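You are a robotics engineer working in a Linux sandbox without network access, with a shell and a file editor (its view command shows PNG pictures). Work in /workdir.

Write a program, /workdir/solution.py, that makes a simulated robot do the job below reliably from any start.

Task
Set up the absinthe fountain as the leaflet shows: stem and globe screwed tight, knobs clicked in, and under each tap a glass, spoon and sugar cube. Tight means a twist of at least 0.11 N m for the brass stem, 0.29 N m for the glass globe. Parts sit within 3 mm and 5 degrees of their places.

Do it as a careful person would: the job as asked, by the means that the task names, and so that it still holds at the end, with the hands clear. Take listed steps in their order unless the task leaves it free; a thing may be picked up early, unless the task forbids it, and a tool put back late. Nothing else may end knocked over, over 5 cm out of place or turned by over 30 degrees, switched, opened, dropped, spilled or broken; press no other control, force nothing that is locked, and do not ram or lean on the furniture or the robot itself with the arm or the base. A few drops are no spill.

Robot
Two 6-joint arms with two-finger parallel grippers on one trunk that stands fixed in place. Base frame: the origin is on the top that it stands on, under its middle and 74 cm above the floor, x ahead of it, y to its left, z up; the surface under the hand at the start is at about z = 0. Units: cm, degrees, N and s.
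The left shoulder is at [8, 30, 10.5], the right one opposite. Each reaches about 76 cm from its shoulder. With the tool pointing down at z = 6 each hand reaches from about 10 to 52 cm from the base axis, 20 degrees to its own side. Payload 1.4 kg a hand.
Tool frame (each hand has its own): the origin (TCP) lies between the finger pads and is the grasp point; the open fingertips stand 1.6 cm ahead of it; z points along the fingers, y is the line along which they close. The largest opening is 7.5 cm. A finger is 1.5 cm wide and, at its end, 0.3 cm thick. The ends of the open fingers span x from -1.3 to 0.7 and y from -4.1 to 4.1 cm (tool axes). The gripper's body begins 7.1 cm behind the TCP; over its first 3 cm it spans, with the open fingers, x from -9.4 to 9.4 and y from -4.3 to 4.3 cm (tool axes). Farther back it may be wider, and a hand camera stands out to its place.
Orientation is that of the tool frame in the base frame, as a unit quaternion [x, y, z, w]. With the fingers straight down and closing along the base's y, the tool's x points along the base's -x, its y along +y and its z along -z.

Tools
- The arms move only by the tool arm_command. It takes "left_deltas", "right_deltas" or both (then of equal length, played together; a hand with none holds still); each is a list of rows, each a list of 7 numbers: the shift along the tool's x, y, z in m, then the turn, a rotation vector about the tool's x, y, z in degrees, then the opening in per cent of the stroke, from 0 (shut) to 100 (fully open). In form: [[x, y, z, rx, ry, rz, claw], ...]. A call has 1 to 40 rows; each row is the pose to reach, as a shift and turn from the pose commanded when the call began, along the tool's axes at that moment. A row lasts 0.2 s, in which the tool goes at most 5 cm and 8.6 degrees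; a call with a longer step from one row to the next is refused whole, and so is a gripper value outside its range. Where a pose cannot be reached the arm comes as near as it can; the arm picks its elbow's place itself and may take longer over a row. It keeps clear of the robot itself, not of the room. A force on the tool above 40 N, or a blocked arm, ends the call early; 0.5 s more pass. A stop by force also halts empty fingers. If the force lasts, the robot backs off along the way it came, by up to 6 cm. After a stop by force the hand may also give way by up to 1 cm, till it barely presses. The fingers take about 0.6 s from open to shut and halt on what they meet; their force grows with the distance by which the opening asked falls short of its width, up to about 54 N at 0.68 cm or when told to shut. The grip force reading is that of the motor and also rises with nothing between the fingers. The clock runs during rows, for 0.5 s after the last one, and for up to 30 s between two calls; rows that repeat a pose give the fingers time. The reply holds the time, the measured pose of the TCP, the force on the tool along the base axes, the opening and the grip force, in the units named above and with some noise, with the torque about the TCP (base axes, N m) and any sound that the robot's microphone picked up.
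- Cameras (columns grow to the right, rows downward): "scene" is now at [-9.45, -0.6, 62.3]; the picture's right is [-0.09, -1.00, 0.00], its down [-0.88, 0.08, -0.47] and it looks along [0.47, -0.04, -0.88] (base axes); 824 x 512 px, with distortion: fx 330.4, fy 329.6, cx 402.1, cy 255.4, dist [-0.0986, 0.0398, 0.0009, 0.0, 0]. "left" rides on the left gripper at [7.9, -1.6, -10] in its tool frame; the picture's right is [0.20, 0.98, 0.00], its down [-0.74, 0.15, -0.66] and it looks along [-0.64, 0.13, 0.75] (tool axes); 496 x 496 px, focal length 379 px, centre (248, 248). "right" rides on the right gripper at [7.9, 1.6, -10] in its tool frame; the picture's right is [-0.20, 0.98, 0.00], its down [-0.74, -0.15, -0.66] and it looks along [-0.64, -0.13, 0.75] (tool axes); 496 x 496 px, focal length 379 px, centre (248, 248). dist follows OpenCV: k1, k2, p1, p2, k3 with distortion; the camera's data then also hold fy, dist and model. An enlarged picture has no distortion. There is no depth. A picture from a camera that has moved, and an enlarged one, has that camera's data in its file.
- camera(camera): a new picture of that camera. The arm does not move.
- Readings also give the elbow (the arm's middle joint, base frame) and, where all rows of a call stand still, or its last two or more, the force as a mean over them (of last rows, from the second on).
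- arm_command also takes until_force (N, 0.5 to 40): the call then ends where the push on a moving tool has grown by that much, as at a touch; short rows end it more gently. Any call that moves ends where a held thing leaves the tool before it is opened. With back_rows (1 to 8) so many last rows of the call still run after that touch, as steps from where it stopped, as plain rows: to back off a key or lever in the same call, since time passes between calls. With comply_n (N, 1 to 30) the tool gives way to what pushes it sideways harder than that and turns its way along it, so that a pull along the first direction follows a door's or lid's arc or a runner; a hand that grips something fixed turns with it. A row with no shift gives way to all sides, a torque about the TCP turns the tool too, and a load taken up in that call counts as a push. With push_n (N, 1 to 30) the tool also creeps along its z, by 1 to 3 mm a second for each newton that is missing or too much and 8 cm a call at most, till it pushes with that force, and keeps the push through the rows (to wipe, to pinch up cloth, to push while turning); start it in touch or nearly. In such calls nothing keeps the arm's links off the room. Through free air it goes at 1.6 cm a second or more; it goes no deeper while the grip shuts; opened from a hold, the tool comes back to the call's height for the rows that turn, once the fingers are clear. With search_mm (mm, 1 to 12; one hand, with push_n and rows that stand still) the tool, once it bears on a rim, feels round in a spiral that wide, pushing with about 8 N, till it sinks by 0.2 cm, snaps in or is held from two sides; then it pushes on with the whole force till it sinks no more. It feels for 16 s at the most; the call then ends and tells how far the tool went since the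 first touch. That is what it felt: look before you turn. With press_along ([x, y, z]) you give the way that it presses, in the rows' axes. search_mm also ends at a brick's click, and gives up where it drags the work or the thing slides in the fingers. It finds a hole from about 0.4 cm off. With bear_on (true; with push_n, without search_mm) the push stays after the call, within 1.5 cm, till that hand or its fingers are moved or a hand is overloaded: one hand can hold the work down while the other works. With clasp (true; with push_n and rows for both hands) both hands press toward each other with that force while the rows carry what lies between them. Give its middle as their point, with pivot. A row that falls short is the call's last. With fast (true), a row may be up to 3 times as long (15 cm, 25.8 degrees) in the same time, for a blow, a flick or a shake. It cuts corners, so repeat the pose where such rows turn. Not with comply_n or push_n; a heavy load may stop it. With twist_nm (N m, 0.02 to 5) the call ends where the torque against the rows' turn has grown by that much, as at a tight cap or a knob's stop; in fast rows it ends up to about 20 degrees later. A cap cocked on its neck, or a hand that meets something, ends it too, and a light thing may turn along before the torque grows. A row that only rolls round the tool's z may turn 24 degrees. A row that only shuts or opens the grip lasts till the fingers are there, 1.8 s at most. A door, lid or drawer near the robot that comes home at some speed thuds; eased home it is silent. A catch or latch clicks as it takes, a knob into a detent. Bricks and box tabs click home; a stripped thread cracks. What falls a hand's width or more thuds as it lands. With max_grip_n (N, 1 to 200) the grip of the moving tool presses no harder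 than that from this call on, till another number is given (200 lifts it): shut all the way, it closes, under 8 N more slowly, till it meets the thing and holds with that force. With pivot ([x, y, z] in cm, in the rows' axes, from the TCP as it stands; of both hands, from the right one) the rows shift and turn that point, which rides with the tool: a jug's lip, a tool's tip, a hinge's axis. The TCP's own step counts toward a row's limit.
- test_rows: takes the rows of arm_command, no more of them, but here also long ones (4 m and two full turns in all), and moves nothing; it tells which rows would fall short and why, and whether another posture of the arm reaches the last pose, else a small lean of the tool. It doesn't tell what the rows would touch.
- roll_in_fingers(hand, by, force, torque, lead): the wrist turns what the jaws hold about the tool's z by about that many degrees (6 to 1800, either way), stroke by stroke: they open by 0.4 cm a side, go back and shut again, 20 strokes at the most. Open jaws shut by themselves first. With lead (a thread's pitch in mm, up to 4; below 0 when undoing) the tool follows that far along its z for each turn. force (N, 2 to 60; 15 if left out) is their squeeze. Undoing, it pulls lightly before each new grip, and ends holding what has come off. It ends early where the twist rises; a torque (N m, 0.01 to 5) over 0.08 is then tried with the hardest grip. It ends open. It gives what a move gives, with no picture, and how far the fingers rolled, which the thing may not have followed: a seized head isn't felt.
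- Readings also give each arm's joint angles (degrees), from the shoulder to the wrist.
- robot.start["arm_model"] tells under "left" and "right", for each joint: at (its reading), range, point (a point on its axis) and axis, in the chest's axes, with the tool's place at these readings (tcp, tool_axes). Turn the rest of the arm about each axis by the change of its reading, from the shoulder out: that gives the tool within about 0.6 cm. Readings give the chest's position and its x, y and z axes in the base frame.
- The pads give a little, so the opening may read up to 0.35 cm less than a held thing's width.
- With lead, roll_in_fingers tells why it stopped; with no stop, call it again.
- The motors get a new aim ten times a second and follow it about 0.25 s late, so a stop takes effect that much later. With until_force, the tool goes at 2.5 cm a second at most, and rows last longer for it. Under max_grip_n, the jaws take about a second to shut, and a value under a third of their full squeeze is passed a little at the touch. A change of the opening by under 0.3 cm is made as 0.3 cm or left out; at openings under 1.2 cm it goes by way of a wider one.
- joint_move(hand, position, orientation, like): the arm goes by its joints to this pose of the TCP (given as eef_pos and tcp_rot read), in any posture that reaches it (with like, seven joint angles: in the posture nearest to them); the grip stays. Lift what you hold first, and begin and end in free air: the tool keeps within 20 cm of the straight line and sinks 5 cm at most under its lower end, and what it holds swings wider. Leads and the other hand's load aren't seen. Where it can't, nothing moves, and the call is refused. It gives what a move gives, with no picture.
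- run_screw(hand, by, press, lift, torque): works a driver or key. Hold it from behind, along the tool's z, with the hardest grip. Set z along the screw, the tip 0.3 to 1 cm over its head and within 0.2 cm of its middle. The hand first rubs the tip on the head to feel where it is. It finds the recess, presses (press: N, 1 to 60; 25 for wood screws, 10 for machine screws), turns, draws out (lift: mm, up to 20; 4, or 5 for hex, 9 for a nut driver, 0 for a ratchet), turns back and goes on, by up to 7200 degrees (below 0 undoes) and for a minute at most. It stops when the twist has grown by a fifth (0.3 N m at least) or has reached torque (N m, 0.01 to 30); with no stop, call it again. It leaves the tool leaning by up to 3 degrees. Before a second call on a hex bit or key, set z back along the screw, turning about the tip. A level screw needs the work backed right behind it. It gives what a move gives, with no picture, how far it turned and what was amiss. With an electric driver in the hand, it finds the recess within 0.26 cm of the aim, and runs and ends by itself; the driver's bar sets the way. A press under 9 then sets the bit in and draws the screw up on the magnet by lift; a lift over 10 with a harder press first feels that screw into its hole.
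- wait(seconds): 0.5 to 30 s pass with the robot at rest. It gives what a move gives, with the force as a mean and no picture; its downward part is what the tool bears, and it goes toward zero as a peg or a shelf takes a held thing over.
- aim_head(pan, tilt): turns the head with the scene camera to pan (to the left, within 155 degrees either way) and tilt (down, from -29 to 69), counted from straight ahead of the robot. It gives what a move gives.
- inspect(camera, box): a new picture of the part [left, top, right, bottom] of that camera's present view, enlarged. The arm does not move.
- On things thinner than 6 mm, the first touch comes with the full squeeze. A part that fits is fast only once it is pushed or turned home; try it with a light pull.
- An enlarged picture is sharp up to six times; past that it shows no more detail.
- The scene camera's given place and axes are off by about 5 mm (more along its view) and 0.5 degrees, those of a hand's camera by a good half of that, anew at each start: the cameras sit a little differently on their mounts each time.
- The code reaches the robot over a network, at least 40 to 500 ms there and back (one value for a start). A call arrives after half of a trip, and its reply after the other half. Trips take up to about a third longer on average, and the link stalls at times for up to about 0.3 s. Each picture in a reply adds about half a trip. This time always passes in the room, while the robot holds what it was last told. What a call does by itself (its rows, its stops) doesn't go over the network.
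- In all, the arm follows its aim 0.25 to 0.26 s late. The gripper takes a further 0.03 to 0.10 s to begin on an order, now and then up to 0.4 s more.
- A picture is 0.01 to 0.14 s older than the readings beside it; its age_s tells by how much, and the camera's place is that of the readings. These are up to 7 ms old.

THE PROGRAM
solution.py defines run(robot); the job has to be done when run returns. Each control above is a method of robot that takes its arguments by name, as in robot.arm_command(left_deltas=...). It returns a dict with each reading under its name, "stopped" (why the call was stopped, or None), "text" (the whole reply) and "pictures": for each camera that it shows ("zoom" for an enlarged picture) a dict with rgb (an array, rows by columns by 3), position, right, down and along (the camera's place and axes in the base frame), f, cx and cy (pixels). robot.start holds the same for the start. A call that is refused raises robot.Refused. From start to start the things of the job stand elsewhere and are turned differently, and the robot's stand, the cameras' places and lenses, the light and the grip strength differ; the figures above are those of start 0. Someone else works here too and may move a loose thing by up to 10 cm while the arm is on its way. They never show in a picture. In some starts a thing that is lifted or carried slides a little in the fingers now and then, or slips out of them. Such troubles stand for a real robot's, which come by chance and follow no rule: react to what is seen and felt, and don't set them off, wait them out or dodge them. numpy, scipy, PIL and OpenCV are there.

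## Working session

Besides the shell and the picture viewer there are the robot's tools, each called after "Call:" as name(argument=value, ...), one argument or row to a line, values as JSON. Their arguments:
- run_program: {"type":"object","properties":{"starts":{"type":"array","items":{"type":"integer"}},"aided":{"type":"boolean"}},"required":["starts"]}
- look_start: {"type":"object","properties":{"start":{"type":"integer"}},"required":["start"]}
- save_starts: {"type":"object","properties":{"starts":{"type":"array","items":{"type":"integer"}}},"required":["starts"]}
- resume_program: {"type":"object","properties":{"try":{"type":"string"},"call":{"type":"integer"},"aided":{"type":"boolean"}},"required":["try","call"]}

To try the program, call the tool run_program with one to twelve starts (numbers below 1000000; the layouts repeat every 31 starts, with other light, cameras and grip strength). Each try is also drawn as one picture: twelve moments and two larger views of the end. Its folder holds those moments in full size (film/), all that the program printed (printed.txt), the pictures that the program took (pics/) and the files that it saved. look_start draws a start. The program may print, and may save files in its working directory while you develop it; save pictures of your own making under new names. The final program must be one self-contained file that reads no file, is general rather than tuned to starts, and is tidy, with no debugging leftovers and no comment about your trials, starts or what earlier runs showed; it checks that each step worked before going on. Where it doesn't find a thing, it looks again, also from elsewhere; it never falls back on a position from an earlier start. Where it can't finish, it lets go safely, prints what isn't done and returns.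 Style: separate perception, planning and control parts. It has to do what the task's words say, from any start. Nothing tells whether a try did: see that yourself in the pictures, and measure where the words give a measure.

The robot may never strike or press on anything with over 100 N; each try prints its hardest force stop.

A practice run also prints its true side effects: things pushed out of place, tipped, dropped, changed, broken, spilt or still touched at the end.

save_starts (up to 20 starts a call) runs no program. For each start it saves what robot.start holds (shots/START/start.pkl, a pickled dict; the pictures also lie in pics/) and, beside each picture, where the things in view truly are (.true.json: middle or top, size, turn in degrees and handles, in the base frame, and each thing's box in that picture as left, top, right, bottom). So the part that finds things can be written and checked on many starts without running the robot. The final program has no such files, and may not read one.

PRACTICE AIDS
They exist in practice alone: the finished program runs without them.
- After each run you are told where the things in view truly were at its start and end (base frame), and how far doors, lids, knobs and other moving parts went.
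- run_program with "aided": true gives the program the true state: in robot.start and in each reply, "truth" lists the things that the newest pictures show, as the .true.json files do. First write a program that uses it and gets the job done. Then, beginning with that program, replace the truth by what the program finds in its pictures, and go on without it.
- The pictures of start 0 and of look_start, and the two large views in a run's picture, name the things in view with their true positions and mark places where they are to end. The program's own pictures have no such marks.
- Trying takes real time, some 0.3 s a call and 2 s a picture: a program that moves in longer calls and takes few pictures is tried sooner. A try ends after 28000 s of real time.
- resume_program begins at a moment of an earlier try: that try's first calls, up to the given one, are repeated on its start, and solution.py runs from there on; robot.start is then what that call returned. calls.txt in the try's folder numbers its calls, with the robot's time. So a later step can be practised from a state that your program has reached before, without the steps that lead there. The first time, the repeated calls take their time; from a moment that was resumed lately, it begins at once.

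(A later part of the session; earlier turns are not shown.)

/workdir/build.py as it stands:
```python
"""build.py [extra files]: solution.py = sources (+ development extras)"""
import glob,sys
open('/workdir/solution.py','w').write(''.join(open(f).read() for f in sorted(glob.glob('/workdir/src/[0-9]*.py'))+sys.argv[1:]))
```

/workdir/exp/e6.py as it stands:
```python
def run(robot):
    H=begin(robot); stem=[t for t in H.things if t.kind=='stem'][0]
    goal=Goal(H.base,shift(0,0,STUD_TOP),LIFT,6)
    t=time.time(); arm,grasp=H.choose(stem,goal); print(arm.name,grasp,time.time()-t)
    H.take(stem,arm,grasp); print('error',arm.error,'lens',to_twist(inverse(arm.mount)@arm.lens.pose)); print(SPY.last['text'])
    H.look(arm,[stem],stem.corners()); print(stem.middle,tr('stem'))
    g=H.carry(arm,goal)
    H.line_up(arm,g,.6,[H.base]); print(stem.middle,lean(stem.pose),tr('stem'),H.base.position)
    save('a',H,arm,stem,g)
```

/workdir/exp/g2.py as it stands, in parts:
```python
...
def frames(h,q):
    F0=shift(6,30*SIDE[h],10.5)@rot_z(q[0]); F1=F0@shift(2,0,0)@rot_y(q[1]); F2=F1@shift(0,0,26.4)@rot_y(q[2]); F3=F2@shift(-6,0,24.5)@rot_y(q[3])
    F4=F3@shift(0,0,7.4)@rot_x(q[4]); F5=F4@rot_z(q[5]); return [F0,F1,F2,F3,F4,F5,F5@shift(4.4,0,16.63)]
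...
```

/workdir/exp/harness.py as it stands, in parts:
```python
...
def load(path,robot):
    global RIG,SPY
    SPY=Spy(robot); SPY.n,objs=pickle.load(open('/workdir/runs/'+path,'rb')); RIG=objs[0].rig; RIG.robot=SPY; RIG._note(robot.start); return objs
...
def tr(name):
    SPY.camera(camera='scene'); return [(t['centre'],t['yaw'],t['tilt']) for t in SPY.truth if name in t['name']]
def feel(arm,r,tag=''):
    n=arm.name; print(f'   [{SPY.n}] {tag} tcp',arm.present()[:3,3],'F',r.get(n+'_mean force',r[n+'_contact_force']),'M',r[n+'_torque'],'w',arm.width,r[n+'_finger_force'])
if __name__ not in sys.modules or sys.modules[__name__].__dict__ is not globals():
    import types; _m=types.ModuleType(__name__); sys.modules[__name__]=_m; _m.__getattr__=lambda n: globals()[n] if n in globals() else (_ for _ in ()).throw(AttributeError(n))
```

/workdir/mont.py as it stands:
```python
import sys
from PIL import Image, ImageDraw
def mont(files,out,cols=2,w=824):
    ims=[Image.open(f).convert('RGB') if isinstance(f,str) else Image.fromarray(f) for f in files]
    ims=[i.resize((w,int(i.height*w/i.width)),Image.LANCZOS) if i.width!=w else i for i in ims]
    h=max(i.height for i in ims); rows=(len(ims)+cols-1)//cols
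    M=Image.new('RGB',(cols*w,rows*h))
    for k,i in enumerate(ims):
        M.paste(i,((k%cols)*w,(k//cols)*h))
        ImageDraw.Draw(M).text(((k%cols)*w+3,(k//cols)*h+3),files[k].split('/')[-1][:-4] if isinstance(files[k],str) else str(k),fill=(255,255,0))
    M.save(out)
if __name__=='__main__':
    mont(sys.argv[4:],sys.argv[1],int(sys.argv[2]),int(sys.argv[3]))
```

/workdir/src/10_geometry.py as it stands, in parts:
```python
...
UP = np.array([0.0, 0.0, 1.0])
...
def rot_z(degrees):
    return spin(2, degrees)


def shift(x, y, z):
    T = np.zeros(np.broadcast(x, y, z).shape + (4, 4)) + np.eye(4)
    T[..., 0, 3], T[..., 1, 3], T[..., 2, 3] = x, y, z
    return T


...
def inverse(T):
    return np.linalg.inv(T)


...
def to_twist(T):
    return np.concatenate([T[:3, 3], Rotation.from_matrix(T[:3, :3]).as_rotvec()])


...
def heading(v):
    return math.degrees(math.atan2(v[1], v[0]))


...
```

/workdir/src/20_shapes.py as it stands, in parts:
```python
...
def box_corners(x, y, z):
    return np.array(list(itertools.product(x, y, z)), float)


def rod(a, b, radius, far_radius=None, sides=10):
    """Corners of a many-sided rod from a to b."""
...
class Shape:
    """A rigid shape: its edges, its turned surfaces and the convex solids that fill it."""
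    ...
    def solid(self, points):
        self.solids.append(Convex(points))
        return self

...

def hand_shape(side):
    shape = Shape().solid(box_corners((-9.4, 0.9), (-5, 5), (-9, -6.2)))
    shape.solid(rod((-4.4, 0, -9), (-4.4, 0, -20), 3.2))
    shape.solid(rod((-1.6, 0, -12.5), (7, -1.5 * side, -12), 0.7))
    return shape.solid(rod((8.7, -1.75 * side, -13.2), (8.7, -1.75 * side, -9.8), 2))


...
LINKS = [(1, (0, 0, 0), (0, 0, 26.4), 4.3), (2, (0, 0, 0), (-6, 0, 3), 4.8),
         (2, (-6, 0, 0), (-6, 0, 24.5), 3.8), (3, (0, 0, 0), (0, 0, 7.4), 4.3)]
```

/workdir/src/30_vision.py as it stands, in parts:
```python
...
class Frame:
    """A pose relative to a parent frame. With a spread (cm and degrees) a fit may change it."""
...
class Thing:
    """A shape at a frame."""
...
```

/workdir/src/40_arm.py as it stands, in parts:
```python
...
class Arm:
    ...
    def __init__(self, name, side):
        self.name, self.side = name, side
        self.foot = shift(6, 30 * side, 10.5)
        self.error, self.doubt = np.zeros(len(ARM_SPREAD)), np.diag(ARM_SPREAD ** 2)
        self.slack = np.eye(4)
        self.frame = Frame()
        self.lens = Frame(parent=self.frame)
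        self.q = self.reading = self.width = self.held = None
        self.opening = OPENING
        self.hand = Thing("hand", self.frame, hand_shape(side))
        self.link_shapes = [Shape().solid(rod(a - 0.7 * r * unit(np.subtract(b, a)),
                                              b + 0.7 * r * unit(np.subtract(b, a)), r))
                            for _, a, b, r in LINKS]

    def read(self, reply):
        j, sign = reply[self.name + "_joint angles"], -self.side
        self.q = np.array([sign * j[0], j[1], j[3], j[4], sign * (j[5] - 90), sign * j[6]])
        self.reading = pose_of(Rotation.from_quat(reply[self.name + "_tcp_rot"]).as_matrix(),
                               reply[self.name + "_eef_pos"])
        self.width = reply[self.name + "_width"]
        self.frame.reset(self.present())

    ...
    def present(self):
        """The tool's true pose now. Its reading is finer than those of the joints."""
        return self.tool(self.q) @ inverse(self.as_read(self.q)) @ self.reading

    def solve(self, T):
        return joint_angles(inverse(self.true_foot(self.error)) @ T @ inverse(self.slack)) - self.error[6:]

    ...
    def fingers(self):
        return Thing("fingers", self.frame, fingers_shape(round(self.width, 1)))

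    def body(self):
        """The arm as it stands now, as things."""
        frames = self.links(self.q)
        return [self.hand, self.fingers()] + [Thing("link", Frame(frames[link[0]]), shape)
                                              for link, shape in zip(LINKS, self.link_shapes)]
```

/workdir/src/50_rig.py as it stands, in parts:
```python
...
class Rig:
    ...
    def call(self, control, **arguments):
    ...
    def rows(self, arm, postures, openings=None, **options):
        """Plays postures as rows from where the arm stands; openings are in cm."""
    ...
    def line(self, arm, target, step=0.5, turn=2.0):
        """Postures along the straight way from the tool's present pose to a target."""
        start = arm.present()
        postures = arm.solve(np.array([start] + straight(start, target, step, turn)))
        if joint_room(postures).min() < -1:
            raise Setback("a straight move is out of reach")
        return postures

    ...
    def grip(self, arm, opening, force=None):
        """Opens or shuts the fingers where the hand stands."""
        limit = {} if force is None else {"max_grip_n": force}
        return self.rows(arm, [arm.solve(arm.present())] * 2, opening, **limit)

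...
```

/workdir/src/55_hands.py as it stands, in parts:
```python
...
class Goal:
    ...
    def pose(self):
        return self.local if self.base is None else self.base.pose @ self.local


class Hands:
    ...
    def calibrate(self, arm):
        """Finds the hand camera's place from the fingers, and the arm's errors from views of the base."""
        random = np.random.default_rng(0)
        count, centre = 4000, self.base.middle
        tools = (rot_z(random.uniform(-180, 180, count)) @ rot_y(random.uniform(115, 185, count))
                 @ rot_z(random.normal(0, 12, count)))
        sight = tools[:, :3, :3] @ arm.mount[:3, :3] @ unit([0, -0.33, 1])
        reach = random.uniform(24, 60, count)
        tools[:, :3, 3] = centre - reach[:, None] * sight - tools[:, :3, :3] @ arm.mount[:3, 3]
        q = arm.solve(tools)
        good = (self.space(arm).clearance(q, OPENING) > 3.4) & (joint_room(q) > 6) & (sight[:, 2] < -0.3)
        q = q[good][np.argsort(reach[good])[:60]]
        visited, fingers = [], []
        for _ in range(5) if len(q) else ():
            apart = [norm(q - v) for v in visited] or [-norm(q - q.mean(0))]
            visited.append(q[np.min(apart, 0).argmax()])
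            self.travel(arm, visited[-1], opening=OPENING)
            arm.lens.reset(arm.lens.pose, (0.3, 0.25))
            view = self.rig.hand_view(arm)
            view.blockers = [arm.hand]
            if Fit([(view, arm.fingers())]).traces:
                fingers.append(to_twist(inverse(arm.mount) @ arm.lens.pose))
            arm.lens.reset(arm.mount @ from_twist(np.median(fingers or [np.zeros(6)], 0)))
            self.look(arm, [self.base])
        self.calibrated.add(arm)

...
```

Call:
run_program(
  starts=[3],
  aided=true,
)

```text
start 3: the program crashed; ended at 75 s after 49 calls; force stops 0; side effects: fountain stem is still touched; picture: runs/013_start3/film.png
truly, at the start (base frame, cm): marble base middle [32.7, -6.1, 2.6], turned -89.0 degrees; brass crossarm middle [34.8, -46.6, 1.5], turned 7.0 degrees; brass lid middle [36.7, 31.8, 1.9], turned 31.0 degrees; absinthe glass middle [25.1, 15.1, 5.0], turned 17.0 degrees; slotted spoon middle [42.9, -18.2, 1.7], turned 5.0 degrees; sugar cube middle [44.8, -0.2, 1.2], turned -83.0 degrees; absinthe glass middle [25.8, 34.2, 5.0], turned 7.0 degrees; slotted spoon middle [48.7, -17.7, 1.7], turned 5.0 degrees; sugar cube middle [45.8, -4.5, 1.2], turned -73.0 degrees; brass stem middle [22.6, -20.9, 1.5], turned 87.0 degrees; green tap knob middle [15.5, -10.3, 0.9], turned -121.0 degrees; green tap knob middle [26.3, -35.9, 0.9], turned -55.0 degrees; glass globe middle [45.7, 15.4, 5.6], turned 15.0 degrees; small wooden block middle [40.5, -31.5, 1.0], turned 0.0 degrees; spoon rest middle [45.7, -16.6, 0.8], turned -85.0 degrees; pick block middle [33.5, 51.0, 1.3], turned 0.0 degrees
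truly, at the end (base frame, cm): marble base middle [32.7, -6.1, 2.6], turned -89.0 degrees; brass crossarm middle [34.8, -46.6, 1.5], turned 7.0 degrees; brass lid middle [36.7, 31.8, 1.9], turned 31.0 degrees; absinthe glass middle [25.1, 15.1, 5.0], turned 17.0 degrees; slotted spoon middle [42.9, -18.2, 1.7], turned 5.0 degrees; sugar cube middle [44.8, -0.2, 1.2], turned -83.0 degrees; absinthe glass middle [25.8, 34.2, 5.0], turned 7.0 degrees; sugar cube middle [45.8, -4.5, 1.2], turned -73.0 degrees; brass stem middle [32.7, -6.1, 13.8], turned -110.0 degrees; green tap knob middle [15.5, -10.3, 0.9], turned -121.0 degrees; green tap knob middle [26.3, -35.9, 0.9], turned -55.0 degrees; glass globe middle [45.7, 15.4, 5.6], turned 15.0 degrees; sugar dish middle [45.3, -2.3, 0.4], turned -78.0 degrees; spoon rest middle [45.7, -16.6, 0.8], turned -85.0 degrees; small wooden block middle [40.5, -31.5, 1.0], turned 0.0 degrees; fountain leaflet middle [63.9, -7.4, 13.3], turned -92.0 degrees
17] fit 0.0s fingers 0.00 moved 0.00,0.0;
   [18] fit 0.1s base 0.00 moved 0.00,0.0; tool [-0. -0.  0.  0.  0.  0.]
   [20] fit 0.0s fingers 0.00 moved 0.00,0.0;
   [21] fit 0.0s base 0.00 moved 0.00,0.0; tool [ 0.  0.  0. -0.  0.  0.]
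   [23] fit 0.0s fingers 0.00 moved 0.00,0.0;
   [24] fit 0.0s base 0.00 moved 0.00,0.0; tool [ 0. -0.  0. -0.  0. -0.]
   [27] fit 0.2s stem 0.00/0.84 moved 0.06,0.8; tool [-0.  0.  0.  0. -0.  0.]
error [ 0.  0.  0. -0.  0.  0.  0.  0. -0.  0.  0. -0.] lens [-0. -0. -0. -0.  0.  0.]
time_s: 59.4
left_eef_pos: [30.83, 30.0, 70.61]
left_tcp_rot: [0.0, 0.323, 0.003, 0.946]
left_contact_force: [-0.3, -0.4, -0.5]
left_torque: [0.0, -0.01, -0.01]
left_width: 7.5
left_finger_force: 0.0
left_joint angles: [0.1, -24.6, 0.0, 76.8, -14.5, 90.1, -0.4]
left_elbow: [-3.0, 29.99, 34.5]
right_eef_pos: [23.25, -21.52, 3.62]
right_tcp_rot: [-0.673, 0.704, -0.169, -0.151]
right_contact_force: [-0.3, -0.1, -2.6]
right_torque: [-0.03, -0.03, 0.02]
right_width: 2.44
right_finger_force: 41.3
right_joint angles: [48.9, 11.0, 0.0, 123.4, 65.4, 107.5, -35.5]
right_elbow: [10.61, -24.71, 36.4]
right joints allow a turn about the tool's z of: [160.0, -80.0]
chest position: [0.0, 0.01, 10.5]
chest axes: [[1.0, 0.0, 0.0], [0.0, 1.0, 0.0], [0.0, 0.0, 1.0]]
head pan, tilt: [-9.7, 55.1]
   [37] fit 0.4s stem 0.00/0.85 moved 1.72,3.4; tool [ 0.12 -1.28  0.01  1.36  0.17 -1.61]
[ 24.25 -20.57   3.3 ] [([24.4, -20.6, 3.2], -6.0, 89)]
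   [41] fit 0.6s stem 0.00/0.74 moved 1.48,1.8; base 0.00/0.76 moved 0.00,0.0; tool [ 0.94  0.01  0.84 -0.37  2.15  1.1 ]
   [48] fit 0.5s stem 0.00/0.71 moved 0.02,0.0; base 0.00/0.75 moved 0.00,0.0; tool [-0.01 -0.01 -0.01  0.01 -0.01  0.02]
[32.66 -6.11 13.82] 0.06502567596833499 [([32.7, -6.1, 13.8], -110.0, 1)] [32.7 -6.1  0. ]
Traceback (most recent call last):
  File "solution.py", line 1543, in run
    save('a',H,arm,stem,g)
    ~~~~^^^^^^^^^^^^^^^^^^
  File "solution.py", line 1522, in save
    r=RIG.robot; RIG.robot=None; pickle.dump((SPY.n,objs),open(f'{name}.pkl','wb')); RIG.robot=r; print(f'   [{SPY.n}] checkpoint',name)
                                 ~~~~~~~~~~~^^^^^^^^^^^^^^^^^^^^^^^^^^^^^^^^^^^^^^^
_pickle.PicklingError: Can't pickle <class '<run_path>.Hands'>: import of module '<run_path>' failed
```

```bash
cd /workdir; head -c 2500 runs/013_start3/printed.txt; ls runs/013_start3/fits; python mont.py pics/a.png 2 660 runs/013_start3/fits/00{18,27,37,48}.jpg
```

```text
   [7] fit 0.7s base 0.80 moved 0.00,0.0;
right [[-0.47  0.    0.88 -0.49]
 [ 0.    1.    0.    0.  ]
 [-0.88  0.   -0.47  7.06]
 [ 0.    0.    0.    1.  ]] 0.0399327278137207
   [11] fit 0.0s fingers 0.00 moved 0.00,0.0;
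   [12] fit 0.1s base 0.00 moved 0.00,0.0; tool [-0.  0.  0. -0.  0.  0.]
   [14] fit 0.0s fingers 0.00 moved 0.00,0.0;
   [15] fit 0.1s base 0.00 moved 0.00,0.0; tool [ 0.  0.  0. -0. -0. -0.]
   [17] fit 0.0s fingers 0.00 moved 0.00,0.0;
   [18] fit 0.1s base 0.00 moved 0.00,0.0; tool [-0. -0.  0.  0.  0.  0.]
   [20] fit 0.0s fingers 0.00 moved 0.00,0.0;
   [21] fit 0.0s base 0.00 moved 0.00,0.0; tool [ 0.  0.  0. -0.  0.  0.]
   [23] fit 0.0s fingers 0.00 moved 0.00,0.0;
   [24] fit 0.0s base 0.00 moved 0.00,0.0; tool [ 0. -0.  0. -0.  0. -0.]
   [27] fit 0.2s stem 0.00/0.84 moved 0.06,0.8; tool [-0.  0.  0.  0. -0.  0.]
error [ 0.  0.  0. -0.  0.  0.  0.  0. -0.  0.  0. -0.] lens [-0. -0. -0. -0.  0.  0.]
time_s: 59.4
left_eef_pos: [30.83, 30.0, 70.61]
left_tcp_rot: [0.0, 0.323, 0.003, 0.946]
left_contact_force: [-0.3, -0.4, -0.5]
left_torque: [0.0, -0.01, -0.01]
left_width: 7.5
left_finger_force: 0.0
left_joint angles: [0.1, -24.6, 0.0, 76.8, -14.5, 90.1, -0.4]
left_elbow: [-3.0, 29.99, 34.5]
right_eef_pos: [23.25, -21.52, 3.62]
right_tcp_rot: [-0.673, 0.704, -0.169, -0.151]
right_contact_force: [-0.3, -0.1, -2.6]
right_torque: [-0.03, -0.03, 0.02]
right_width: 2.44
right_finger_force: 41.3
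right_joint angles: [48.9, 11.0, 0.0, 123.4, 65.4, 107.5, -35.5]
right_elbow: [10.61, -24.71, 36.4]
right joints allow a turn about the tool's z of: [160.0, -80.0]
chest position: [0.0, 0.01, 10.5]
chest axes: [[1.0, 0.0, 0.0], [0.0, 1.0, 0.0], [0.0, 0.0, 1.0]]
head pan, tilt: [-9.7, 55.1]
   [37] fit 0.4s stem 0.00/0.85 moved 1.72,3.4; tool [ 0.12 -1.28  0.01  1.36  0.17 -1.61]
[ 24.25 -20.57   3.3 ] [([24.4, -20.6, 3.2], -6.0, 89)]
   [41] fit 0.6s stem 0.00/0.74 moved 1.48,1.8; base 0.00/0.76 moved 0.00,0.0; tool [ 0.94  0.01  0.84 -0.37  2.15  1.1 ]
   [48] fit 0.5s stem 0.00/0.71 moved 0.02,0.0; base 0.00/0.75 moved 0.00,0.0; tool [-0.01 -0.01 -0.01  0.01 -0.01  0.02]
[32.66 -6.11 13.82] 0.06502567596833499 [([32.7, -6.1, 13.8], -110.0, 1)] [32.7 -6.1  0. ]
Traceback (most recent call last):
  File "solution.py", line 1543, in r0007.jpg
0011.jpg
0012.jpg
0014.jpg
0015.jpg
0017.jpg
0018.jpg
0020.jpg
0021.jpg
0023.jpg
0024.jpg
0027.jpg
0037.jpg
0041.jpg
0048.jpg
```

View /workdir/pics/a.png

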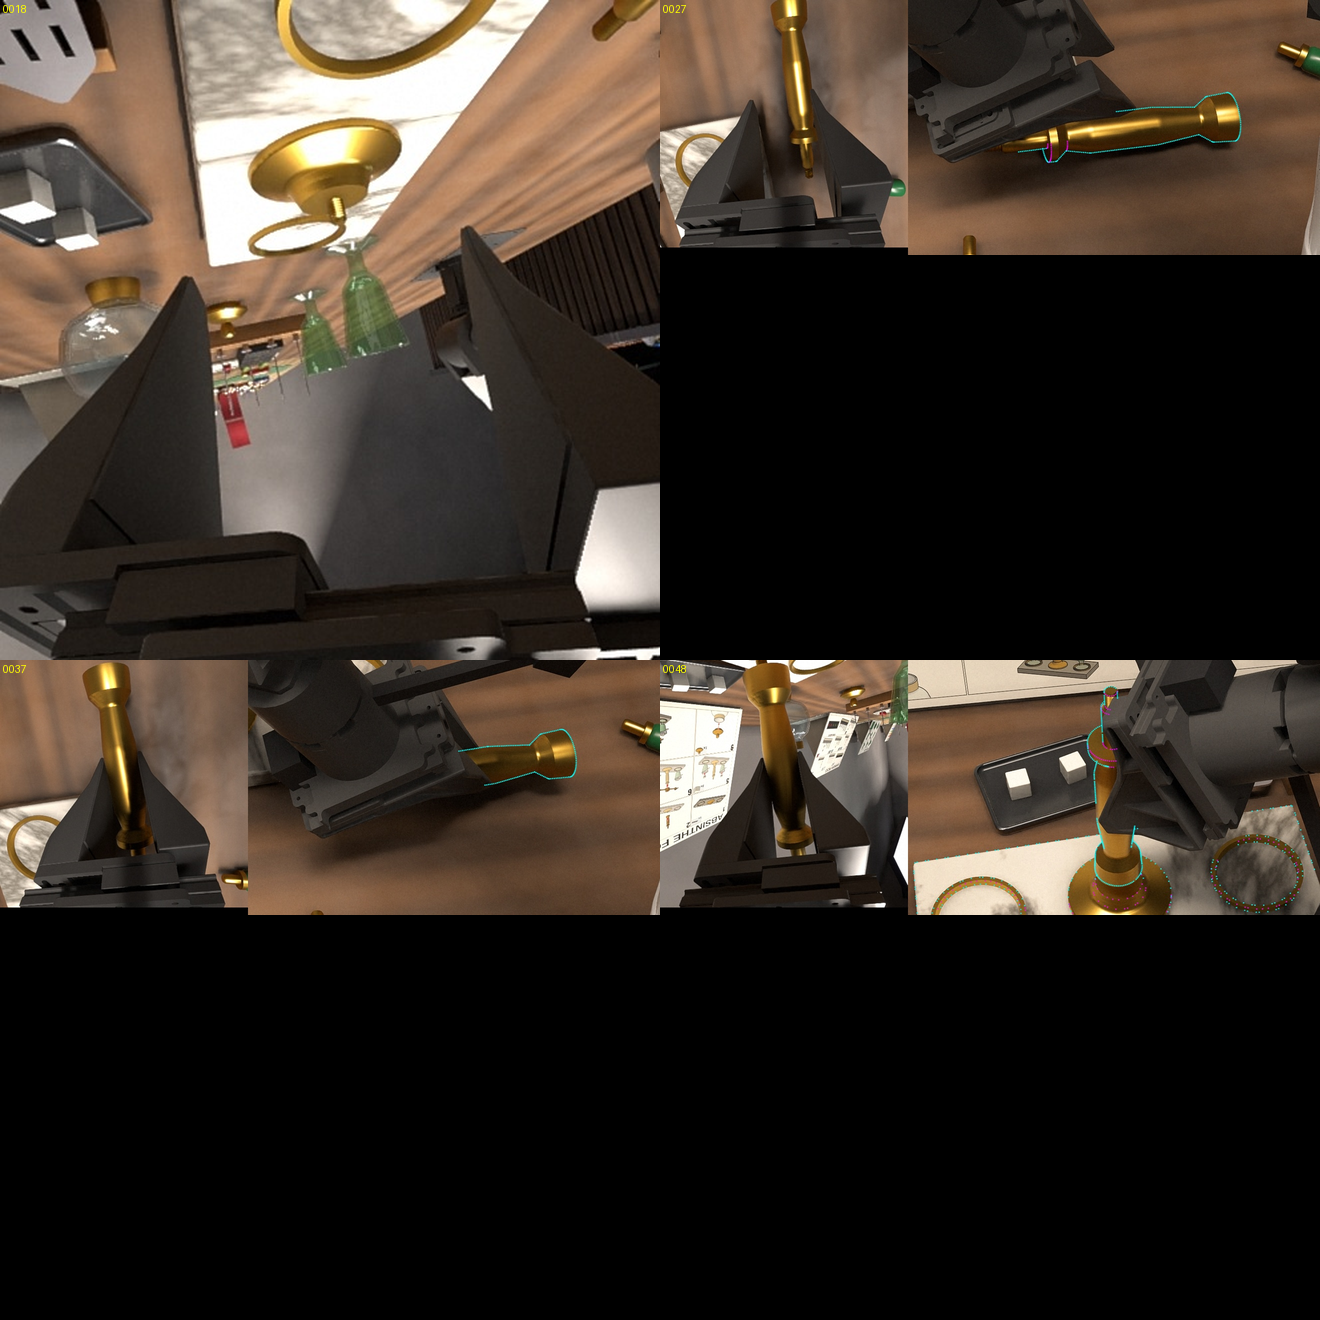

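```bash
cd /workdir; python - <<'E'
import re
p='src/20_shapes.py'; s=open(p).read()
s=s.replace('''def hand_shape(side):
    shape = Shape().solid(box_corners((-9.4, 0.9), (-5, 5), (-9, -6.2)))
    shape.solid(rod((-4.4, 0, -9), (-4.4, 0, -20), 3.2))
    shape.solid(rod((-1.6, 0, -12.5), (7, -1.5 * side, -12), 0.7))
''','''PALM = Shape().solid(box_corners((-9.4, 0.9), (-5, 5), (-9, -6.2))).solid(rod((-4.4, 0, -9), (-4.4, 0, -20), 3.2))


def lens_mount_shape(side):
    shape = Shape().solid(rod((-1.6, 0, -12.5), (7, -1.5 * side, -12), 0.7))
''')
open(p,'w').write(s)
p='src/40_arm.py'; s=open(p).read()
s=s.replace('''        self.hand = Thing("hand", self.frame, hand_shape(side))
''','''        self.palm = Thing("palm", self.frame, PALM)
        self.lens_mount = Thing("lens mount", self.frame, lens_mount_shape(side))
''').replace('''        return [self.hand, self.fingers()] + [Thing("link", Frame(frames[link[0]]), shape)
                                              for link, shape in zip(LINKS, self.link_shapes)]''','''        links = [Thing("link", Frame(frames[link[0]]), shape) for link, shape in zip(LINKS, self.link_shapes)]
        return [self.palm, self.lens_mount, self.fingers()] + links''')
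open(p,'w').write(s)
for p in('src/50_rig.py','src/55_hands.py'):
    s=open(p).read().replace('[arm.hand','[arm.palm'); open(p,'w').write(s)
p='exp/harness.py'; s=open(p).read()
s=s[:s.index("if __name__ not in sys.modules")]+'''import types; _m=types.ModuleType('sol'); sys.modules['sol']=_m
for _n,_v in list(globals().items()):
    if isinstance(_v,type) and _v.__module__==__name__: _v.__module__='sol'; setattr(_m,_v.__name__,_v)
'''
open(p,'w').write(s)
E
sed -i "s/; print(SPY.last\['text'\])//" exp/e6.py
python build.py exp/harness.py exp/e6.py
```

```text
(no output)
```

Call:
run_program(
  starts=[3],
  aided=true,
)

```text
start 3: the program ran to its end; ended at 80 s after 56 calls; force stops 0; side effects: fountain stem is still touched; picture: runs/014_start3/film.png
truly, at the start (base frame, cm): marble base middle [32.7, -6.1, 2.6], turned -89.0 degrees; brass crossarm middle [34.8, -46.6, 1.5], turned 7.0 degrees; brass lid middle [36.7, 31.8, 1.9], turned 31.0 degrees; absinthe glass middle [25.1, 15.1, 5.0], turned 17.0 degrees; slotted spoon middle [42.9, -18.2, 1.7], turned 5.0 degrees; sugar cube middle [44.8, -0.2, 1.2], turned -83.0 degrees; absinthe glass middle [25.8, 34.2, 5.0], turned 7.0 degrees; slotted spoon middle [48.7, -17.7, 1.7], turned 5.0 degrees; sugar cube middle [45.8, -4.5, 1.2], turned -73.0 degrees; brass stem middle [22.6, -20.9, 1.5], turned 87.0 degrees; green tap knob middle [15.5, -10.3, 0.9], turned -121.0 degrees; green tap knob middle [26.3, -35.9, 0.9], turned -55.0 degrees; glass globe middle [45.7, 15.4, 5.6], turned 15.0 degrees; small wooden block middle [40.5, -31.5, 1.0], turned 0.0 degrees; spoon rest middle [45.7, -16.6, 0.8], turned -85.0 degrees; pick block middle [33.5, 51.0, 1.3], turned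 0.0 degrees
truly, at the end (base frame, cm): marble base middle [32.7, -6.1, 2.6], turned -89.0 degrees; brass crossarm middle [34.8, -46.6, 1.5], turned 7.0 degrees; brass lid middle [36.7, 31.8, 1.9], turned 31.0 degrees; absinthe glass middle [25.1, 15.1, 5.0], turned 17.0 degrees; sugar cube middle [44.8, -0.2, 1.2], turned -83.0 degrees; absinthe glass middle [25.8, 34.2, 5.0], turned 7.0 degrees; sugar cube middle [45.8, -4.5, 1.2], turned -73.0 degrees; brass stem middle [32.7, -6.0, 13.9], turned -127.0 degrees; green tap knob middle [15.5, -10.3, 0.9], turned -121.0 degrees; green tap knob middle [26.3, -35.9, 0.9], turned -55.0 degrees; glass globe middle [45.7, 15.4, 5.6], turned 15.0 degrees; sugar dish middle [45.3, -2.3, 0.4], turned -78.0 degrees; fountain leaflet middle [63.9, -7.4, 13.3], turned -92.0 degrees
   [7] fit 0.5s base 0.80 moved 0.00,0.0;
right [[-0.47  0.    0.88 -0.49]
 [ 0.    1.    0.    0.  ]
 [-0.88  0.   -0.47  7.06]
 [ 0.    0.    0.    1.  ]] 0.029125690460205078
   [11] fit 0.1s fingers 0.88 moved 0.00,0.0;
   [12] fit 0.4s base 0.81 moved 0.00,0.0; tool [ 0.43 -1.05  0.13  1.64  3.43 -2.49]
   [14] fit 0.1s fingers 0.89 moved 0.00,0.0;
   [15] fit 0.2s base 0.83 moved 0.00,0.0; tool [-0.11 -0.    0.03  0.31  0.17 -0.12]
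   [17] fit 0.1s fingers 0.75 moved 0.00,0.0;
   [18] fit 0.2s base 0.79 moved 0.00,0.0; tool [-0.15 -0.09  0.1   0.06 -0.09 -0.19]
   [20] fit 0.1s fingers 0.88 moved 0.00,0.0;
   [21] fit 0.2s base 0.78 moved 0.00,0.0; tool [ 0.15 -0.02  0.01  0.11  0.06 -0.29]
   [23] fit 0.1s fingers 0.88 moved 0.00,0.0;
   [24] fit 0.2s base 0.81 moved 0.01,0.0; tool [-0.07  0.14  0.09 -0.32  0.05  0.11]
   [27] fit 0.3s stem 0.84/0.85 moved 0.05,0.9; tool [-0.39 -0.11  0.15  0.08 -0.6  -0.13]
error [ 1.12  0.54 -0.42 -0.09 -0.18 -0.04 -0.16 -0.15 -0.36  3.85  1.37 -3.03] lens [ 0.07 -0.09 -0.3   0.   -0.   -0.  ]
   [33] fit 0.4s stem 0.83/0.86 moved 0.12,0.4; tool [-0.25  0.05 -0.04 -0.13 -0.23  0.03]
[ 22.68 -20.56   4.04] [([22.8, -20.6, 3.9], -3.0, 90)]
   [37] fit 0.6s stem 0.80/0.75 moved 0.15,2.0; base 0.88/0.70 moved 0.01,0.0; tool [ 0.15 -0.04 -0.15 -0.28  0.53 -0.14]
   [44] fit 0.6s stem 0.79/0.64 moved 0.24,2.1; base 0.89/0.71 moved 0.01,0.1; tool [ 0.1   0.1  -0.15 -0.6   0.33 -0.21]
   [48] fit 0.5s stem 0.80/0.64 moved 0.23,0.4; base 0.89/0.71 moved 0.01,0.0; tool [ 0.09 -0.08 -0.16 -0.17  0.19 -0.17]
   [55] fit 0.5s stem 0.80/0.64 moved 0.16,0.4; base 0.89/0.72 moved 0.00,0.0; tool [ 0.06 -0.04 -0.12 -0.21  0.16 -0.22]
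[32.68 -6.01 13.9 ] 0.14354943090496514 [([32.7, -6.0, 13.9], -127.0, 0)] [32.7 -6.1  0. ]
   [56] checkpoint a
```

```bash
cd /workdir; cat > exp/e7.py <<'E'
def about(arm,centre,angles,drop=0):
    A=shift(*centre); P=arm.present()
    return list(arm.solve(np.array([shift(0,0,drop*abs(a)/360)@A@rot_z(a)@inverse(A)@P for a in angles])))
def run(robot):
    H,arm,stem,g=load('014_start3/a.pkl',robot); rig=H.rig
    def st(tag,r): feel(arm,r,tag); print('      ',tr('stem'),tr('marble'),stem.position)
    st('start',rig.call('wait',seconds=1))
    q=rig.line(arm,shift(0,0,-1.6)@arm.present(),.2)
    r=rig.rows(arm,list(q[1:]),until_force=3); st('down',r)
    st('wait',rig.call('wait',seconds=1))
    down=(arm.present()[:3,:3].T@-UP).tolist()
    r=rig.rows(arm,[arm.solve(arm.present())]*5,push_n=4,press_along=down); st('push',r); print(r['text'].split('chest')[0][-300:])
    for i in range(4):
        c=H.base.position
        r=rig.rows(arm,about(arm,c,list(np.linspace(-6,-60,10))+[-60],-.15)); st('turn',r)
        r=rig.grip(arm,3.8); st('open',r)
        r=rig.rows(arm,about(arm,c,list(np.linspace(6,60,10))+[60])); st('back',r)
        r=rig.grip(arm,0,30); st('shut',r)
E
python build.py exp/harness.py exp/e7.py
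```

```text
(no output)
```

Call:
resume_program(
  try="014_start3",
  call=56,
  aided=true,
)

```text
start 3: the program ran to its end; ended at 122 s after 60 calls; force stops 0; side effects: fountain stem is still touched; picture: runs/015_start3/film.png
truly, at the start (base frame, cm): marble base middle [32.7, -6.1, 2.6], turned -89.0 degrees; brass crossarm middle [34.8, -46.6, 1.5], turned 7.0 degrees; brass lid middle [36.7, 31.8, 1.9], turned 31.0 degrees; absinthe glass middle [25.1, 15.1, 5.0], turned 17.0 degrees; slotted spoon middle [42.9, -18.2, 1.7], turned 5.0 degrees; sugar cube middle [44.8, -0.2, 1.2], turned -83.0 degrees; absinthe glass middle [25.8, 34.2, 5.0], turned 7.0 degrees; slotted spoon middle [48.7, -17.7, 1.7], turned 5.0 degrees; sugar cube middle [45.8, -4.5, 1.2], turned -73.0 degrees; brass stem middle [22.6, -20.9, 1.5], turned 87.0 degrees; green tap knob middle [15.5, -10.3, 0.9], turned -121.0 degrees; green tap knob middle [26.3, -35.9, 0.9], turned -55.0 degrees; glass globe middle [45.7, 15.4, 5.6], turned 15.0 degrees; small wooden block middle [40.5, -31.5, 1.0], turned 0.0 degrees; spoon rest middle [45.7, -16.6, 0.8], turned -85.0 degrees; pick block middle [33.5, 51.0, 1.3], turned 0.0 degrees
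truly, at the end (base frame, cm): marble base middle [32.7, -6.1, 2.6], turned -89.0 degrees; brass crossarm middle [34.8, -46.6, 1.5], turned 7.0 degrees; brass lid middle [36.7, 31.8, 1.9], turned 31.0 degrees; absinthe glass middle [25.1, 15.1, 5.0], turned 17.0 degrees; sugar cube middle [44.8, -0.2, 1.2], turned -83.0 degrees; absinthe glass middle [25.8, 34.2, 5.0], turned 7.0 degrees; sugar cube middle [45.8, -4.5, 1.2], turned -73.0 degrees; brass stem middle [32.7, -6.1, 12.5], turned -5.0 degrees; green tap knob middle [15.5, -10.3, 0.9], turned -121.0 degrees; green tap knob middle [26.3, -35.9, 0.9], turned -55.0 degrees; glass globe middle [45.7, 15.4, 5.6], turned 15.0 degrees; sugar dish middle [45.3, -2.3, 0.4], turned -78.0 degrees; fountain leaflet middle [63.9, -7.4, 13.3], turned -92.0 degrees
.28, -1.14] M [0.01, 0.02, 0.01] w 3.85 0.0
       [] [([32.7, -6.1, 2.6], -89.0, 0)] [32.58 -6.31  4.45]
   [75] back tcp [32.51 -6.29 12.04] F [-0.7, -0.1, -0.9] M [-0.01, 0.02, -0.02] w 3.85 0.0
       [([32.7, -6.1, 12.5], 174.0, 0)] [([32.7, -6.1, 2.6], -89.0, 0)] [32.93 -5.81  4.87]
   [78] shut tcp [32.59 -6.32 11.97] F [-0.51, 0.33, -0.05] M [0.01, -0.03, 0.01] w 2.57 29.9
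       [([32.7, -6.1, 12.5], 174.0, 0)] [([32.7, -6.1, 2.6], -89.0, 0)] [33.02 -5.87  4.8 ]
   [81] turn tcp [32.37 -6.15 11.91] F [1.2, 0.1, 1.0] M [0.05, 0.01, 0.05] w 2.57 29.8
       [] [([32.7, -6.1, 2.6], -89.0, 0)] [32.91 -6.24  4.73]
   [84] open tcp [32.46 -6.09 12.03] F [-0.19, -2.51, -1.33] M [0.01, 0.0, 0.01] w 3.76 0.0
       [] [([32.7, -6.1, 2.6], -89.0, 0)] [33.07 -6.23  4.86]
   [87] back tcp [32.44 -6.24 12.04] F [-1.8, -0.8, -1.0] M [0.05, -0.01, -0.04] w 3.76 0.0
       [([32.7, -6.1, 12.5], 115.0, 0)] [([32.7, -6.1, 2.6], -89.0, 0)] [32.88 -5.78  4.87]
   [90] shut tcp [32.69 -6.38 12.04] F [-0.62, 0.23, 0.01] M [-0.08, 0.18, -0.1] w 2.64 30.6
       [([32.7, -6.1, 12.5], 114.0, 0)] [([32.7, -6.1, 2.6], -89.0, 0)] [33.15 -5.96  4.87]
   [93] turn tcp [32.4  -6.19 11.95] F [1.2, -1.2, 0.0] M [-0.16, 0.07, 0.0] w 2.64 31.2
       [] [([32.7, -6.1, 2.6], -89.0, 0)] [32.95 -6.32  4.78]
   [96] open tcp [32.39 -6.15 12.09] F [0.83, -2.16, -0.76] M [0.0, 0.02, 0.03] w 3.83 0.1
       [] [([32.7, -6.1, 2.6], -89.0, 0)] [32.96 -6.34  4.91]
   [99] back tcp [32.43 -6.36 12.09] F [-2.5, -2.5, -2.6] M [0.07, -0.07, -0.01] w 3.83 0.0
       [([32.7, -6.1, 12.5], 55.0, 0)] [([32.7, -6.1, 2.6], -89.0, 0)] [32.9  -5.9   4.92]
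   [102] shut tcp [32.51 -6.43 12.04] F [-1.1, -0.42, -0.1] M [-0.03, 0.09, 0.03] w 2.55 30.6
       [([32.7, -6.1, 12.5], 55.0, 0)] [([32.7, -6.1, 2.6], -89.0, 0)] [32.97 -5.99  4.88]
   [105] turn tcp [32.27 -6.13 11.95] F [-0.5, -3.0, 0.0] M [0.13, 0.1, 0.01] w 2.55 29.9
       [] [([32.7, -6.1, 2.6], -89.0, 0)] [32.88 -6.26  4.78]
   [108] open tcp [32.29 -6.15 11.96] F [-0.29, -1.78, -0.35] M [-0.01, 0.01, -0.01] w 3.85 0.0
       [] [([32.7, -6.1, 2.6], -89.0, 0)] [32.89 -6.3   4.79]
   [111] back tcp [32.45 -6.41 11.94] F [-1.8, -0.3, -0.9] M [0.0, -0.01, -0.05] w 3.85 0.0
       [([32.7, -6.1, 12.5], -5.0, 0)] [([32.7, -6.1, 2.6], -89.0, 0)] [32.9  -6.    4.77]
   [114] shut tcp [32.56 -6.51 11.82] F [-1.6, -0.4, -0.06] M [0.09, -0.07, -0.09] w 2.53 30.9
       [([32.7, -6.1, 12.5], -5.0, 0)] [([32.7, -6.1, 2.6], -89.0, 0)] [32.97 -6.09  4.65]
```

```bash
cd /workdir; head -14 runs/015_start3/printed.txt; ls runs/015_start3; tail -3 runs/015_start3/calls.txt | cut -c1-400
```

```text
   [57] start tcp [32.33 -6.45 12.94] F [0.12, 0.22, -1.89] M [0.0, 0.0, -0.01] w 2.44 41.3
       [([32.7, -6.0, 13.9], -127.0, 0)] [([32.7, -6.1, 2.6], -89.0, 0)] [32.69 -6.03  5.76]
   [60] stopped: stopped in row 2 (right hand): the force on the tool changed by as much as was asked; the commanded pose now lies on the row's line, as far along as the tool got
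   [60] down tcp [32.04 -6.76 12.26] F [-0.5, -0.4, -0.6] M [-0.07, 0.05, -0.08] w 2.44 40.8
       [([32.4, -6.2, 13.3], -127.0, 2)] [([32.7, -6.1, 2.6], -89.0, 0)] [32.25 -6.47  5.08]
   [63] wait tcp [32.04 -6.76 12.26] F [-0.19, -0.09, -0.68] M [-0.02, -0.02, -0.04] w 2.44 40.2
       [([32.4, -6.2, 13.3], -127.0, 2)] [([32.7, -6.1, 2.6], -89.0, 0)] [32.25 -6.47  5.08]
   [66] push tcp [32.2  -6.57 12.21] F [-0.69, -0.72, 2.47] M [-0.07, 0.11, -0.02] w 2.44 41.1
       [([32.6, -6.1, 13.3], -127.0, 1)] [([32.7, -6.1, 2.6], -89.0, 0)] [32.52 -6.19  5.03]
[-1.0, -0.3, 2.8]
right_mean force: [-0.69, -0.72, 2.47]
right_torque: [-0.07, 0.11, -0.02]
right_width: 2.44
right_finger_force: 41.1
calls.txt
film
film.png
pics
printed.txt
solution.py
114 122.2 s arm_command
115 122.3 s camera
116 122.4 s camera
```

View /workdir/runs/015_start3/film.png

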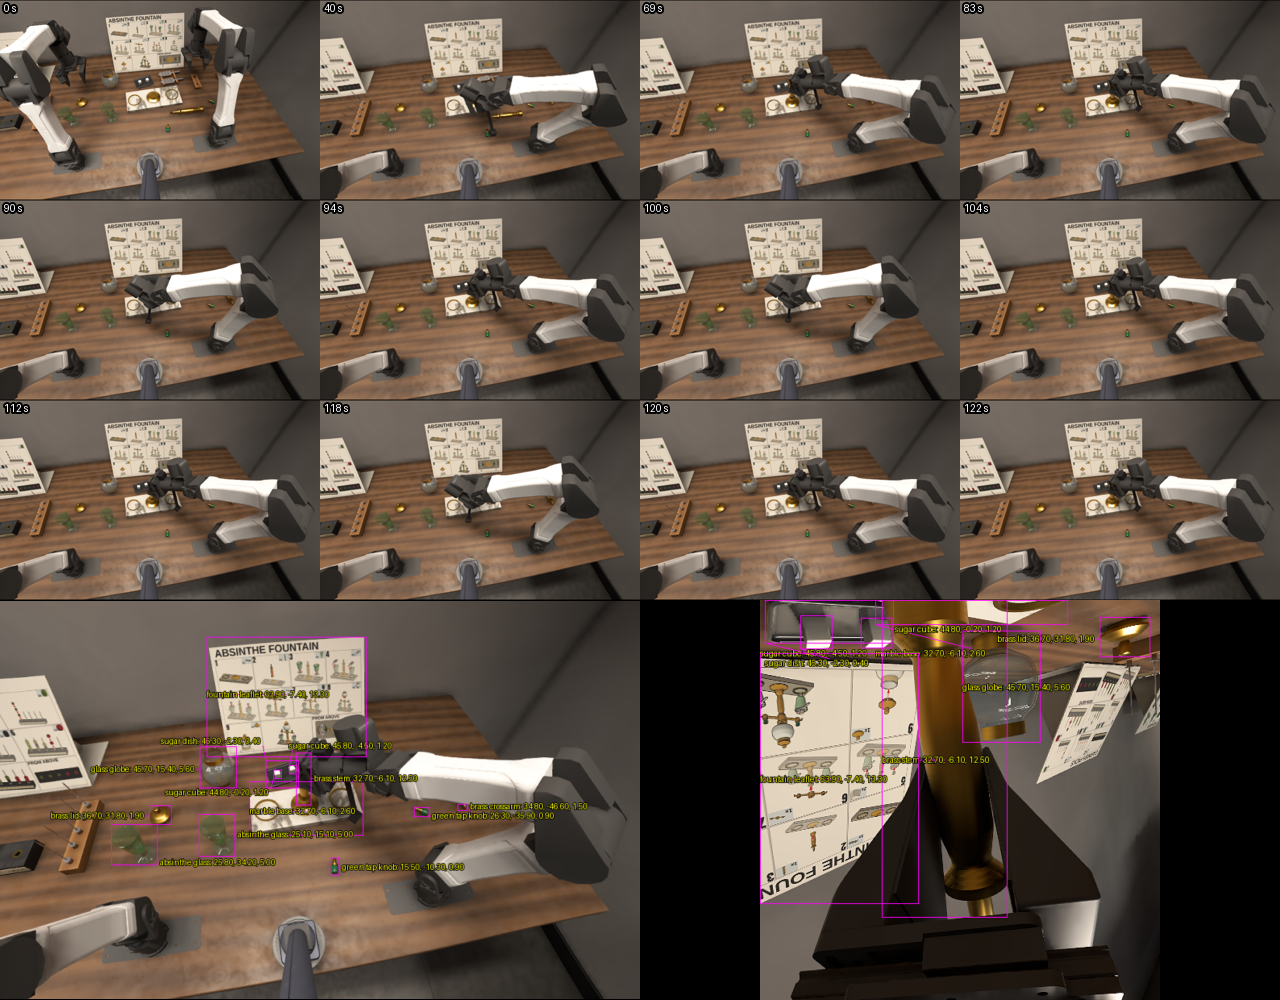

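```bash
cd /workdir; sed -n 14,20p runs/015_start3/printed.txt; cat > exp/e8.py <<'E'
def run(robot):
    H,arm,stem,g=load('014_start3/a.pkl',robot); rig=H.rig
    P0=arm.present(); 
    def show(tag,T): print(f'{tag:14s}',arm.present()[:3,3]-T[:3,3],np.degrees(to_twist(arm.present()@inverse(T))[3:]))
    def to(z,tag,step=.2,rest=1,dx=0,dy=0,**k):
        T=shift(dx,dy,z)@P0; q=list(rig.line(arm,T,step)[1:]); r=rig.rows(arm,q+q[-1:]*rest,**k); show(tag+(' S' if r['stopped'] else ''),T); return T
    for rest in (0,3):
        print('rest',rest)
        to(4,'up',.7,rest); to(3.3,'down .7',.2,rest); to(2.6,'down .7',.2,rest); T=to(1.9,'down .7',.2,rest)
        rig.call('wait',seconds=2); show('wait',T)
        to(1.9,'side',.2,rest,.3,-.2); to(1.2,'down .7',.2,rest,.3,-.2)
        to(1.2,'side',.2,rest); to(.5,'down .7',.2,rest)
    print('until')
    to(4,'up',.7,2); to(3.3,'down .7',until_force=8); to(2.6,'down .7',until_force=8); to(1.9,'down .7',until_force=8)
    print('slow')
    to(4,'up',.7,2); to(3.3,'down .7',.06); to(2.6,'down .7',.06); to(1.9,'down .7',.06)
    print('steps')
    to(4,'up',.7,2)
    for z in np.arange(3.8,2.1,-.2): to(z,'down .2',.3,0)
E
python build.py exp/harness.py exp/e8.py
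```

```text
right_finger_force: 41.1
right_joint angles: [37.3, -24.5, 0.0, 143.9, -3.9, 75.8, -3.9]
right_elbow: [-1.09, -35.41, 34.49]
right joints allow a turn about the tool's z of: [120.0, -110.0]

   [69] turn tcp [32.08 -6.09 11.47] F [-3.0, -5.6, -3.9] M [0.2, -0.4, 0.09] w 2.44 40.9
       [] [([32.7, -6.1, 2.6], -89.0, 0)] [32.48 -6.19  4.29]
```

Call:
resume_program(
  try="014_start3",
  call=56,
)

```text
start 3: the program ran to its end; ended at 138 s after 36 calls; force stops 0; side effects: fountain stem is still touched; picture: runs/016_start3/film.png
truly, at the start (base frame, cm): marble base middle [32.7, -6.1, 2.6], turned -89.0 degrees; brass crossarm middle [34.8, -46.6, 1.5], turned 7.0 degrees; brass lid middle [36.7, 31.8, 1.9], turned 31.0 degrees; absinthe glass middle [25.1, 15.1, 5.0], turned 17.0 degrees; slotted spoon middle [42.9, -18.2, 1.7], turned 5.0 degrees; sugar cube middle [44.8, -0.2, 1.2], turned -83.0 degrees; absinthe glass middle [25.8, 34.2, 5.0], turned 7.0 degrees; slotted spoon middle [48.7, -17.7, 1.7], turned 5.0 degrees; sugar cube middle [45.8, -4.5, 1.2], turned -73.0 degrees; brass stem middle [22.6, -20.9, 1.5], turned 87.0 degrees; green tap knob middle [15.5, -10.3, 0.9], turned -121.0 degrees; green tap knob middle [26.3, -35.9, 0.9], turned -55.0 degrees; glass globe middle [45.7, 15.4, 5.6], turned 15.0 degrees; small wooden block middle [40.5, -31.5, 1.0], turned 0.0 degrees; spoon rest middle [45.7, -16.6, 0.8], turned -85.0 degrees; pick block middle [33.5, 51.0, 1.3], turned 0.0 degrees
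truly, at the end (base frame, cm): marble base middle [32.7, -6.1, 2.6], turned -89.0 degrees; brass crossarm middle [34.8, -46.6, 1.5], turned 7.0 degrees; brass lid middle [36.7, 31.8, 1.9], turned 31.0 degrees; absinthe glass middle [25.1, 15.1, 5.0], turned 17.0 degrees; slotted spoon middle [42.9, -18.2, 1.7], turned 5.0 degrees; sugar cube middle [44.8, -0.2, 1.2], turned -83.0 degrees; absinthe glass middle [25.8, 34.2, 5.0], turned 7.0 degrees; sugar cube middle [45.8, -4.5, 1.2], turned -73.0 degrees; brass stem middle [32.7, -5.9, 16.1], turned -126.0 degrees; green tap knob middle [15.5, -10.3, 0.9], turned -121.0 degrees; green tap knob middle [26.3, -35.9, 0.9], turned -55.0 degrees; glass globe middle [45.7, 15.4, 5.6], turned 15.0 degrees; sugar dish middle [45.3, -2.3, 0.4], turned -78.0 degrees; small wooden block middle [40.5, -31.5, 1.0], turned 0.0 degrees; fountain leaflet middle [63.9, -7.4, 13.3], turned -92.0 degrees
rest 0
up             [-0.13 -0.04 -0.34] [0.01 0.11 0.17]
down .7        [-0.04 -0.06  0.4 ] [ 0.17 -0.1   0.07]
down .7        [0.12 0.04 0.21] [ 0.28 -0.22  0.21]
down .7        [-0.03 -0.01  0.05] [ 0.01 -0.28 -0.07]
wait           [-0.03 -0.    0.03] [ 0.01 -0.28 -0.06]
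side           [-0.07  0.1  -0.21] [ 0.04  0.1  -0.14]
down .7        [-0.04  0.12  0.09] [ 0.02  0.02 -0.  ]
side           [ 0.11 -0.11 -0.22] [-0.15  0.22  0.1 ]
down .7        [ 0.08 -0.07  0.17] [-0.11  0.02 -0.09]
rest 3
up             [-0.06 -0.08 -0.38] [-0.21  0.07  0.03]
down .7        [-0.04  0.07  0.38] [ 0.18 -0.14 -0.24]
down .7        [-0.09  0.05  0.08] [ 0.34 -0.02  0.16]
down .7        [0.02 0.03 0.06] [0.19 0.09 0.1 ]
wait           [0.02 0.02 0.05] [0.19 0.09 0.1 ]
side           [-0.04 -0.03  0.04] [-0.07 -0.23 -0.16]
down .7        [ 0.05  0.09 -0.09] [-0.33  0.04  0.06]
side           [ 0.17 -0.03 -0.02] [-0.19  0.08  0.02]
down .7        [-0.01 -0.07 -0.12] [0.03 0.19 0.03]
until
up             [-0.18 -0.09 -0.39] [0.09 0.04 0.05]
down .7        [-0.14 -0.06  0.28] [ 0.16 -0.1   0.06]
down .7        [0.17 0.1  0.44] [ 0.14 -0.16 -0.15]
down .7        [ 0.04  0.01 -0.  ] [ 0.16 -0.1   0.06]
slow
up             [ 0.04  0.01 -0.7 ] [-0.16  0.09 -0.06]
down .7        [-0.08  0.04  0.09] [-0.23  0.06  0.02]
down .7        [ 0.01 -0.04  0.5 ] [-0.   -0.11 -0.17]
down .7        [-0.03  0.06  0.08] [0.16 0.   0.22]
steps
up             [-0.03 -0.06 -0.57] [-0.11  0.35  0.18]
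down .2        [ 0.04 -0.01  0.11] [-0.07  0.14 -0.02]
down .2        [ 0.04 -0.01  0.24] [ 0.11 -0.24 -0.02]
down .2        [-0.05 -0.02 -0.11] [-0.15 -0.18 -0.12]
down .2        [-0.05 -0.03  0.09] [0.04 0.02 0.15]
down .2        [0.02 0.08 0.16] [ 0.25 -0.17 -0.05]
down .2        [ 0.02  0.04 -0.05] [ 0.03 -0.09 -0.03]
down .2        [0.02 0.01 0.1 ] [-0.   -0.11 -0.17]
down .2        [ 0.   -0.05 -0.01] [ 0.01  0.36 -0.08]
down .2        [ 0.08 -0.04 -0.03] [-0.1  -0.15  0.01]
```

```bash
cd /workdir; cat > exp/e7.py <<'E'
def about(arm,centre,angles,drop=0,P=None):
    A=shift(*centre); P=arm.present() if P is None else P
    return list(arm.solve(np.array([shift(0,0,drop*abs(a)/360)@A@rot_z(a)@inverse(A)@P for a in angles])))
def run(robot):
    H,arm,stem,g=load('014_start3/a.pkl',robot); rig=H.rig
    P=shift(0,0,-.7)@g.pose@inverse(stem.frame.pose); c=H.base.position
    for i in range(16):
        r=rig.rows(arm,about(arm,c,list(np.linspace(-5,-60,12))+[-60]*2,-.15,P),twist_nm=.2); 
        n=arm.name; print(i,'turned %.0f'%heading((arm.present()@inverse(P))[:3,0]),'F',r[n+'_contact_force'],'M',r[n+'_torque'],'w',arm.width,end=' ')
        now=heading((arm.present()@inverse(P))[:3,0])
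        r=rig.grip(arm,3.8)
        r=rig.rows(arm,about(arm,c,list(np.linspace(now,0,11)[1:])+[0],0,P))
        r=rig.grip(arm,0,45); print(tr('stem'),[t['yaw'] for t in SPY.truth if 'marble' in t['name']])
    print([t for t in SPY.truth if 'stem' in t['name']])
E
python build.py exp/harness.py exp/e7.py
```

```text
(no output)
```

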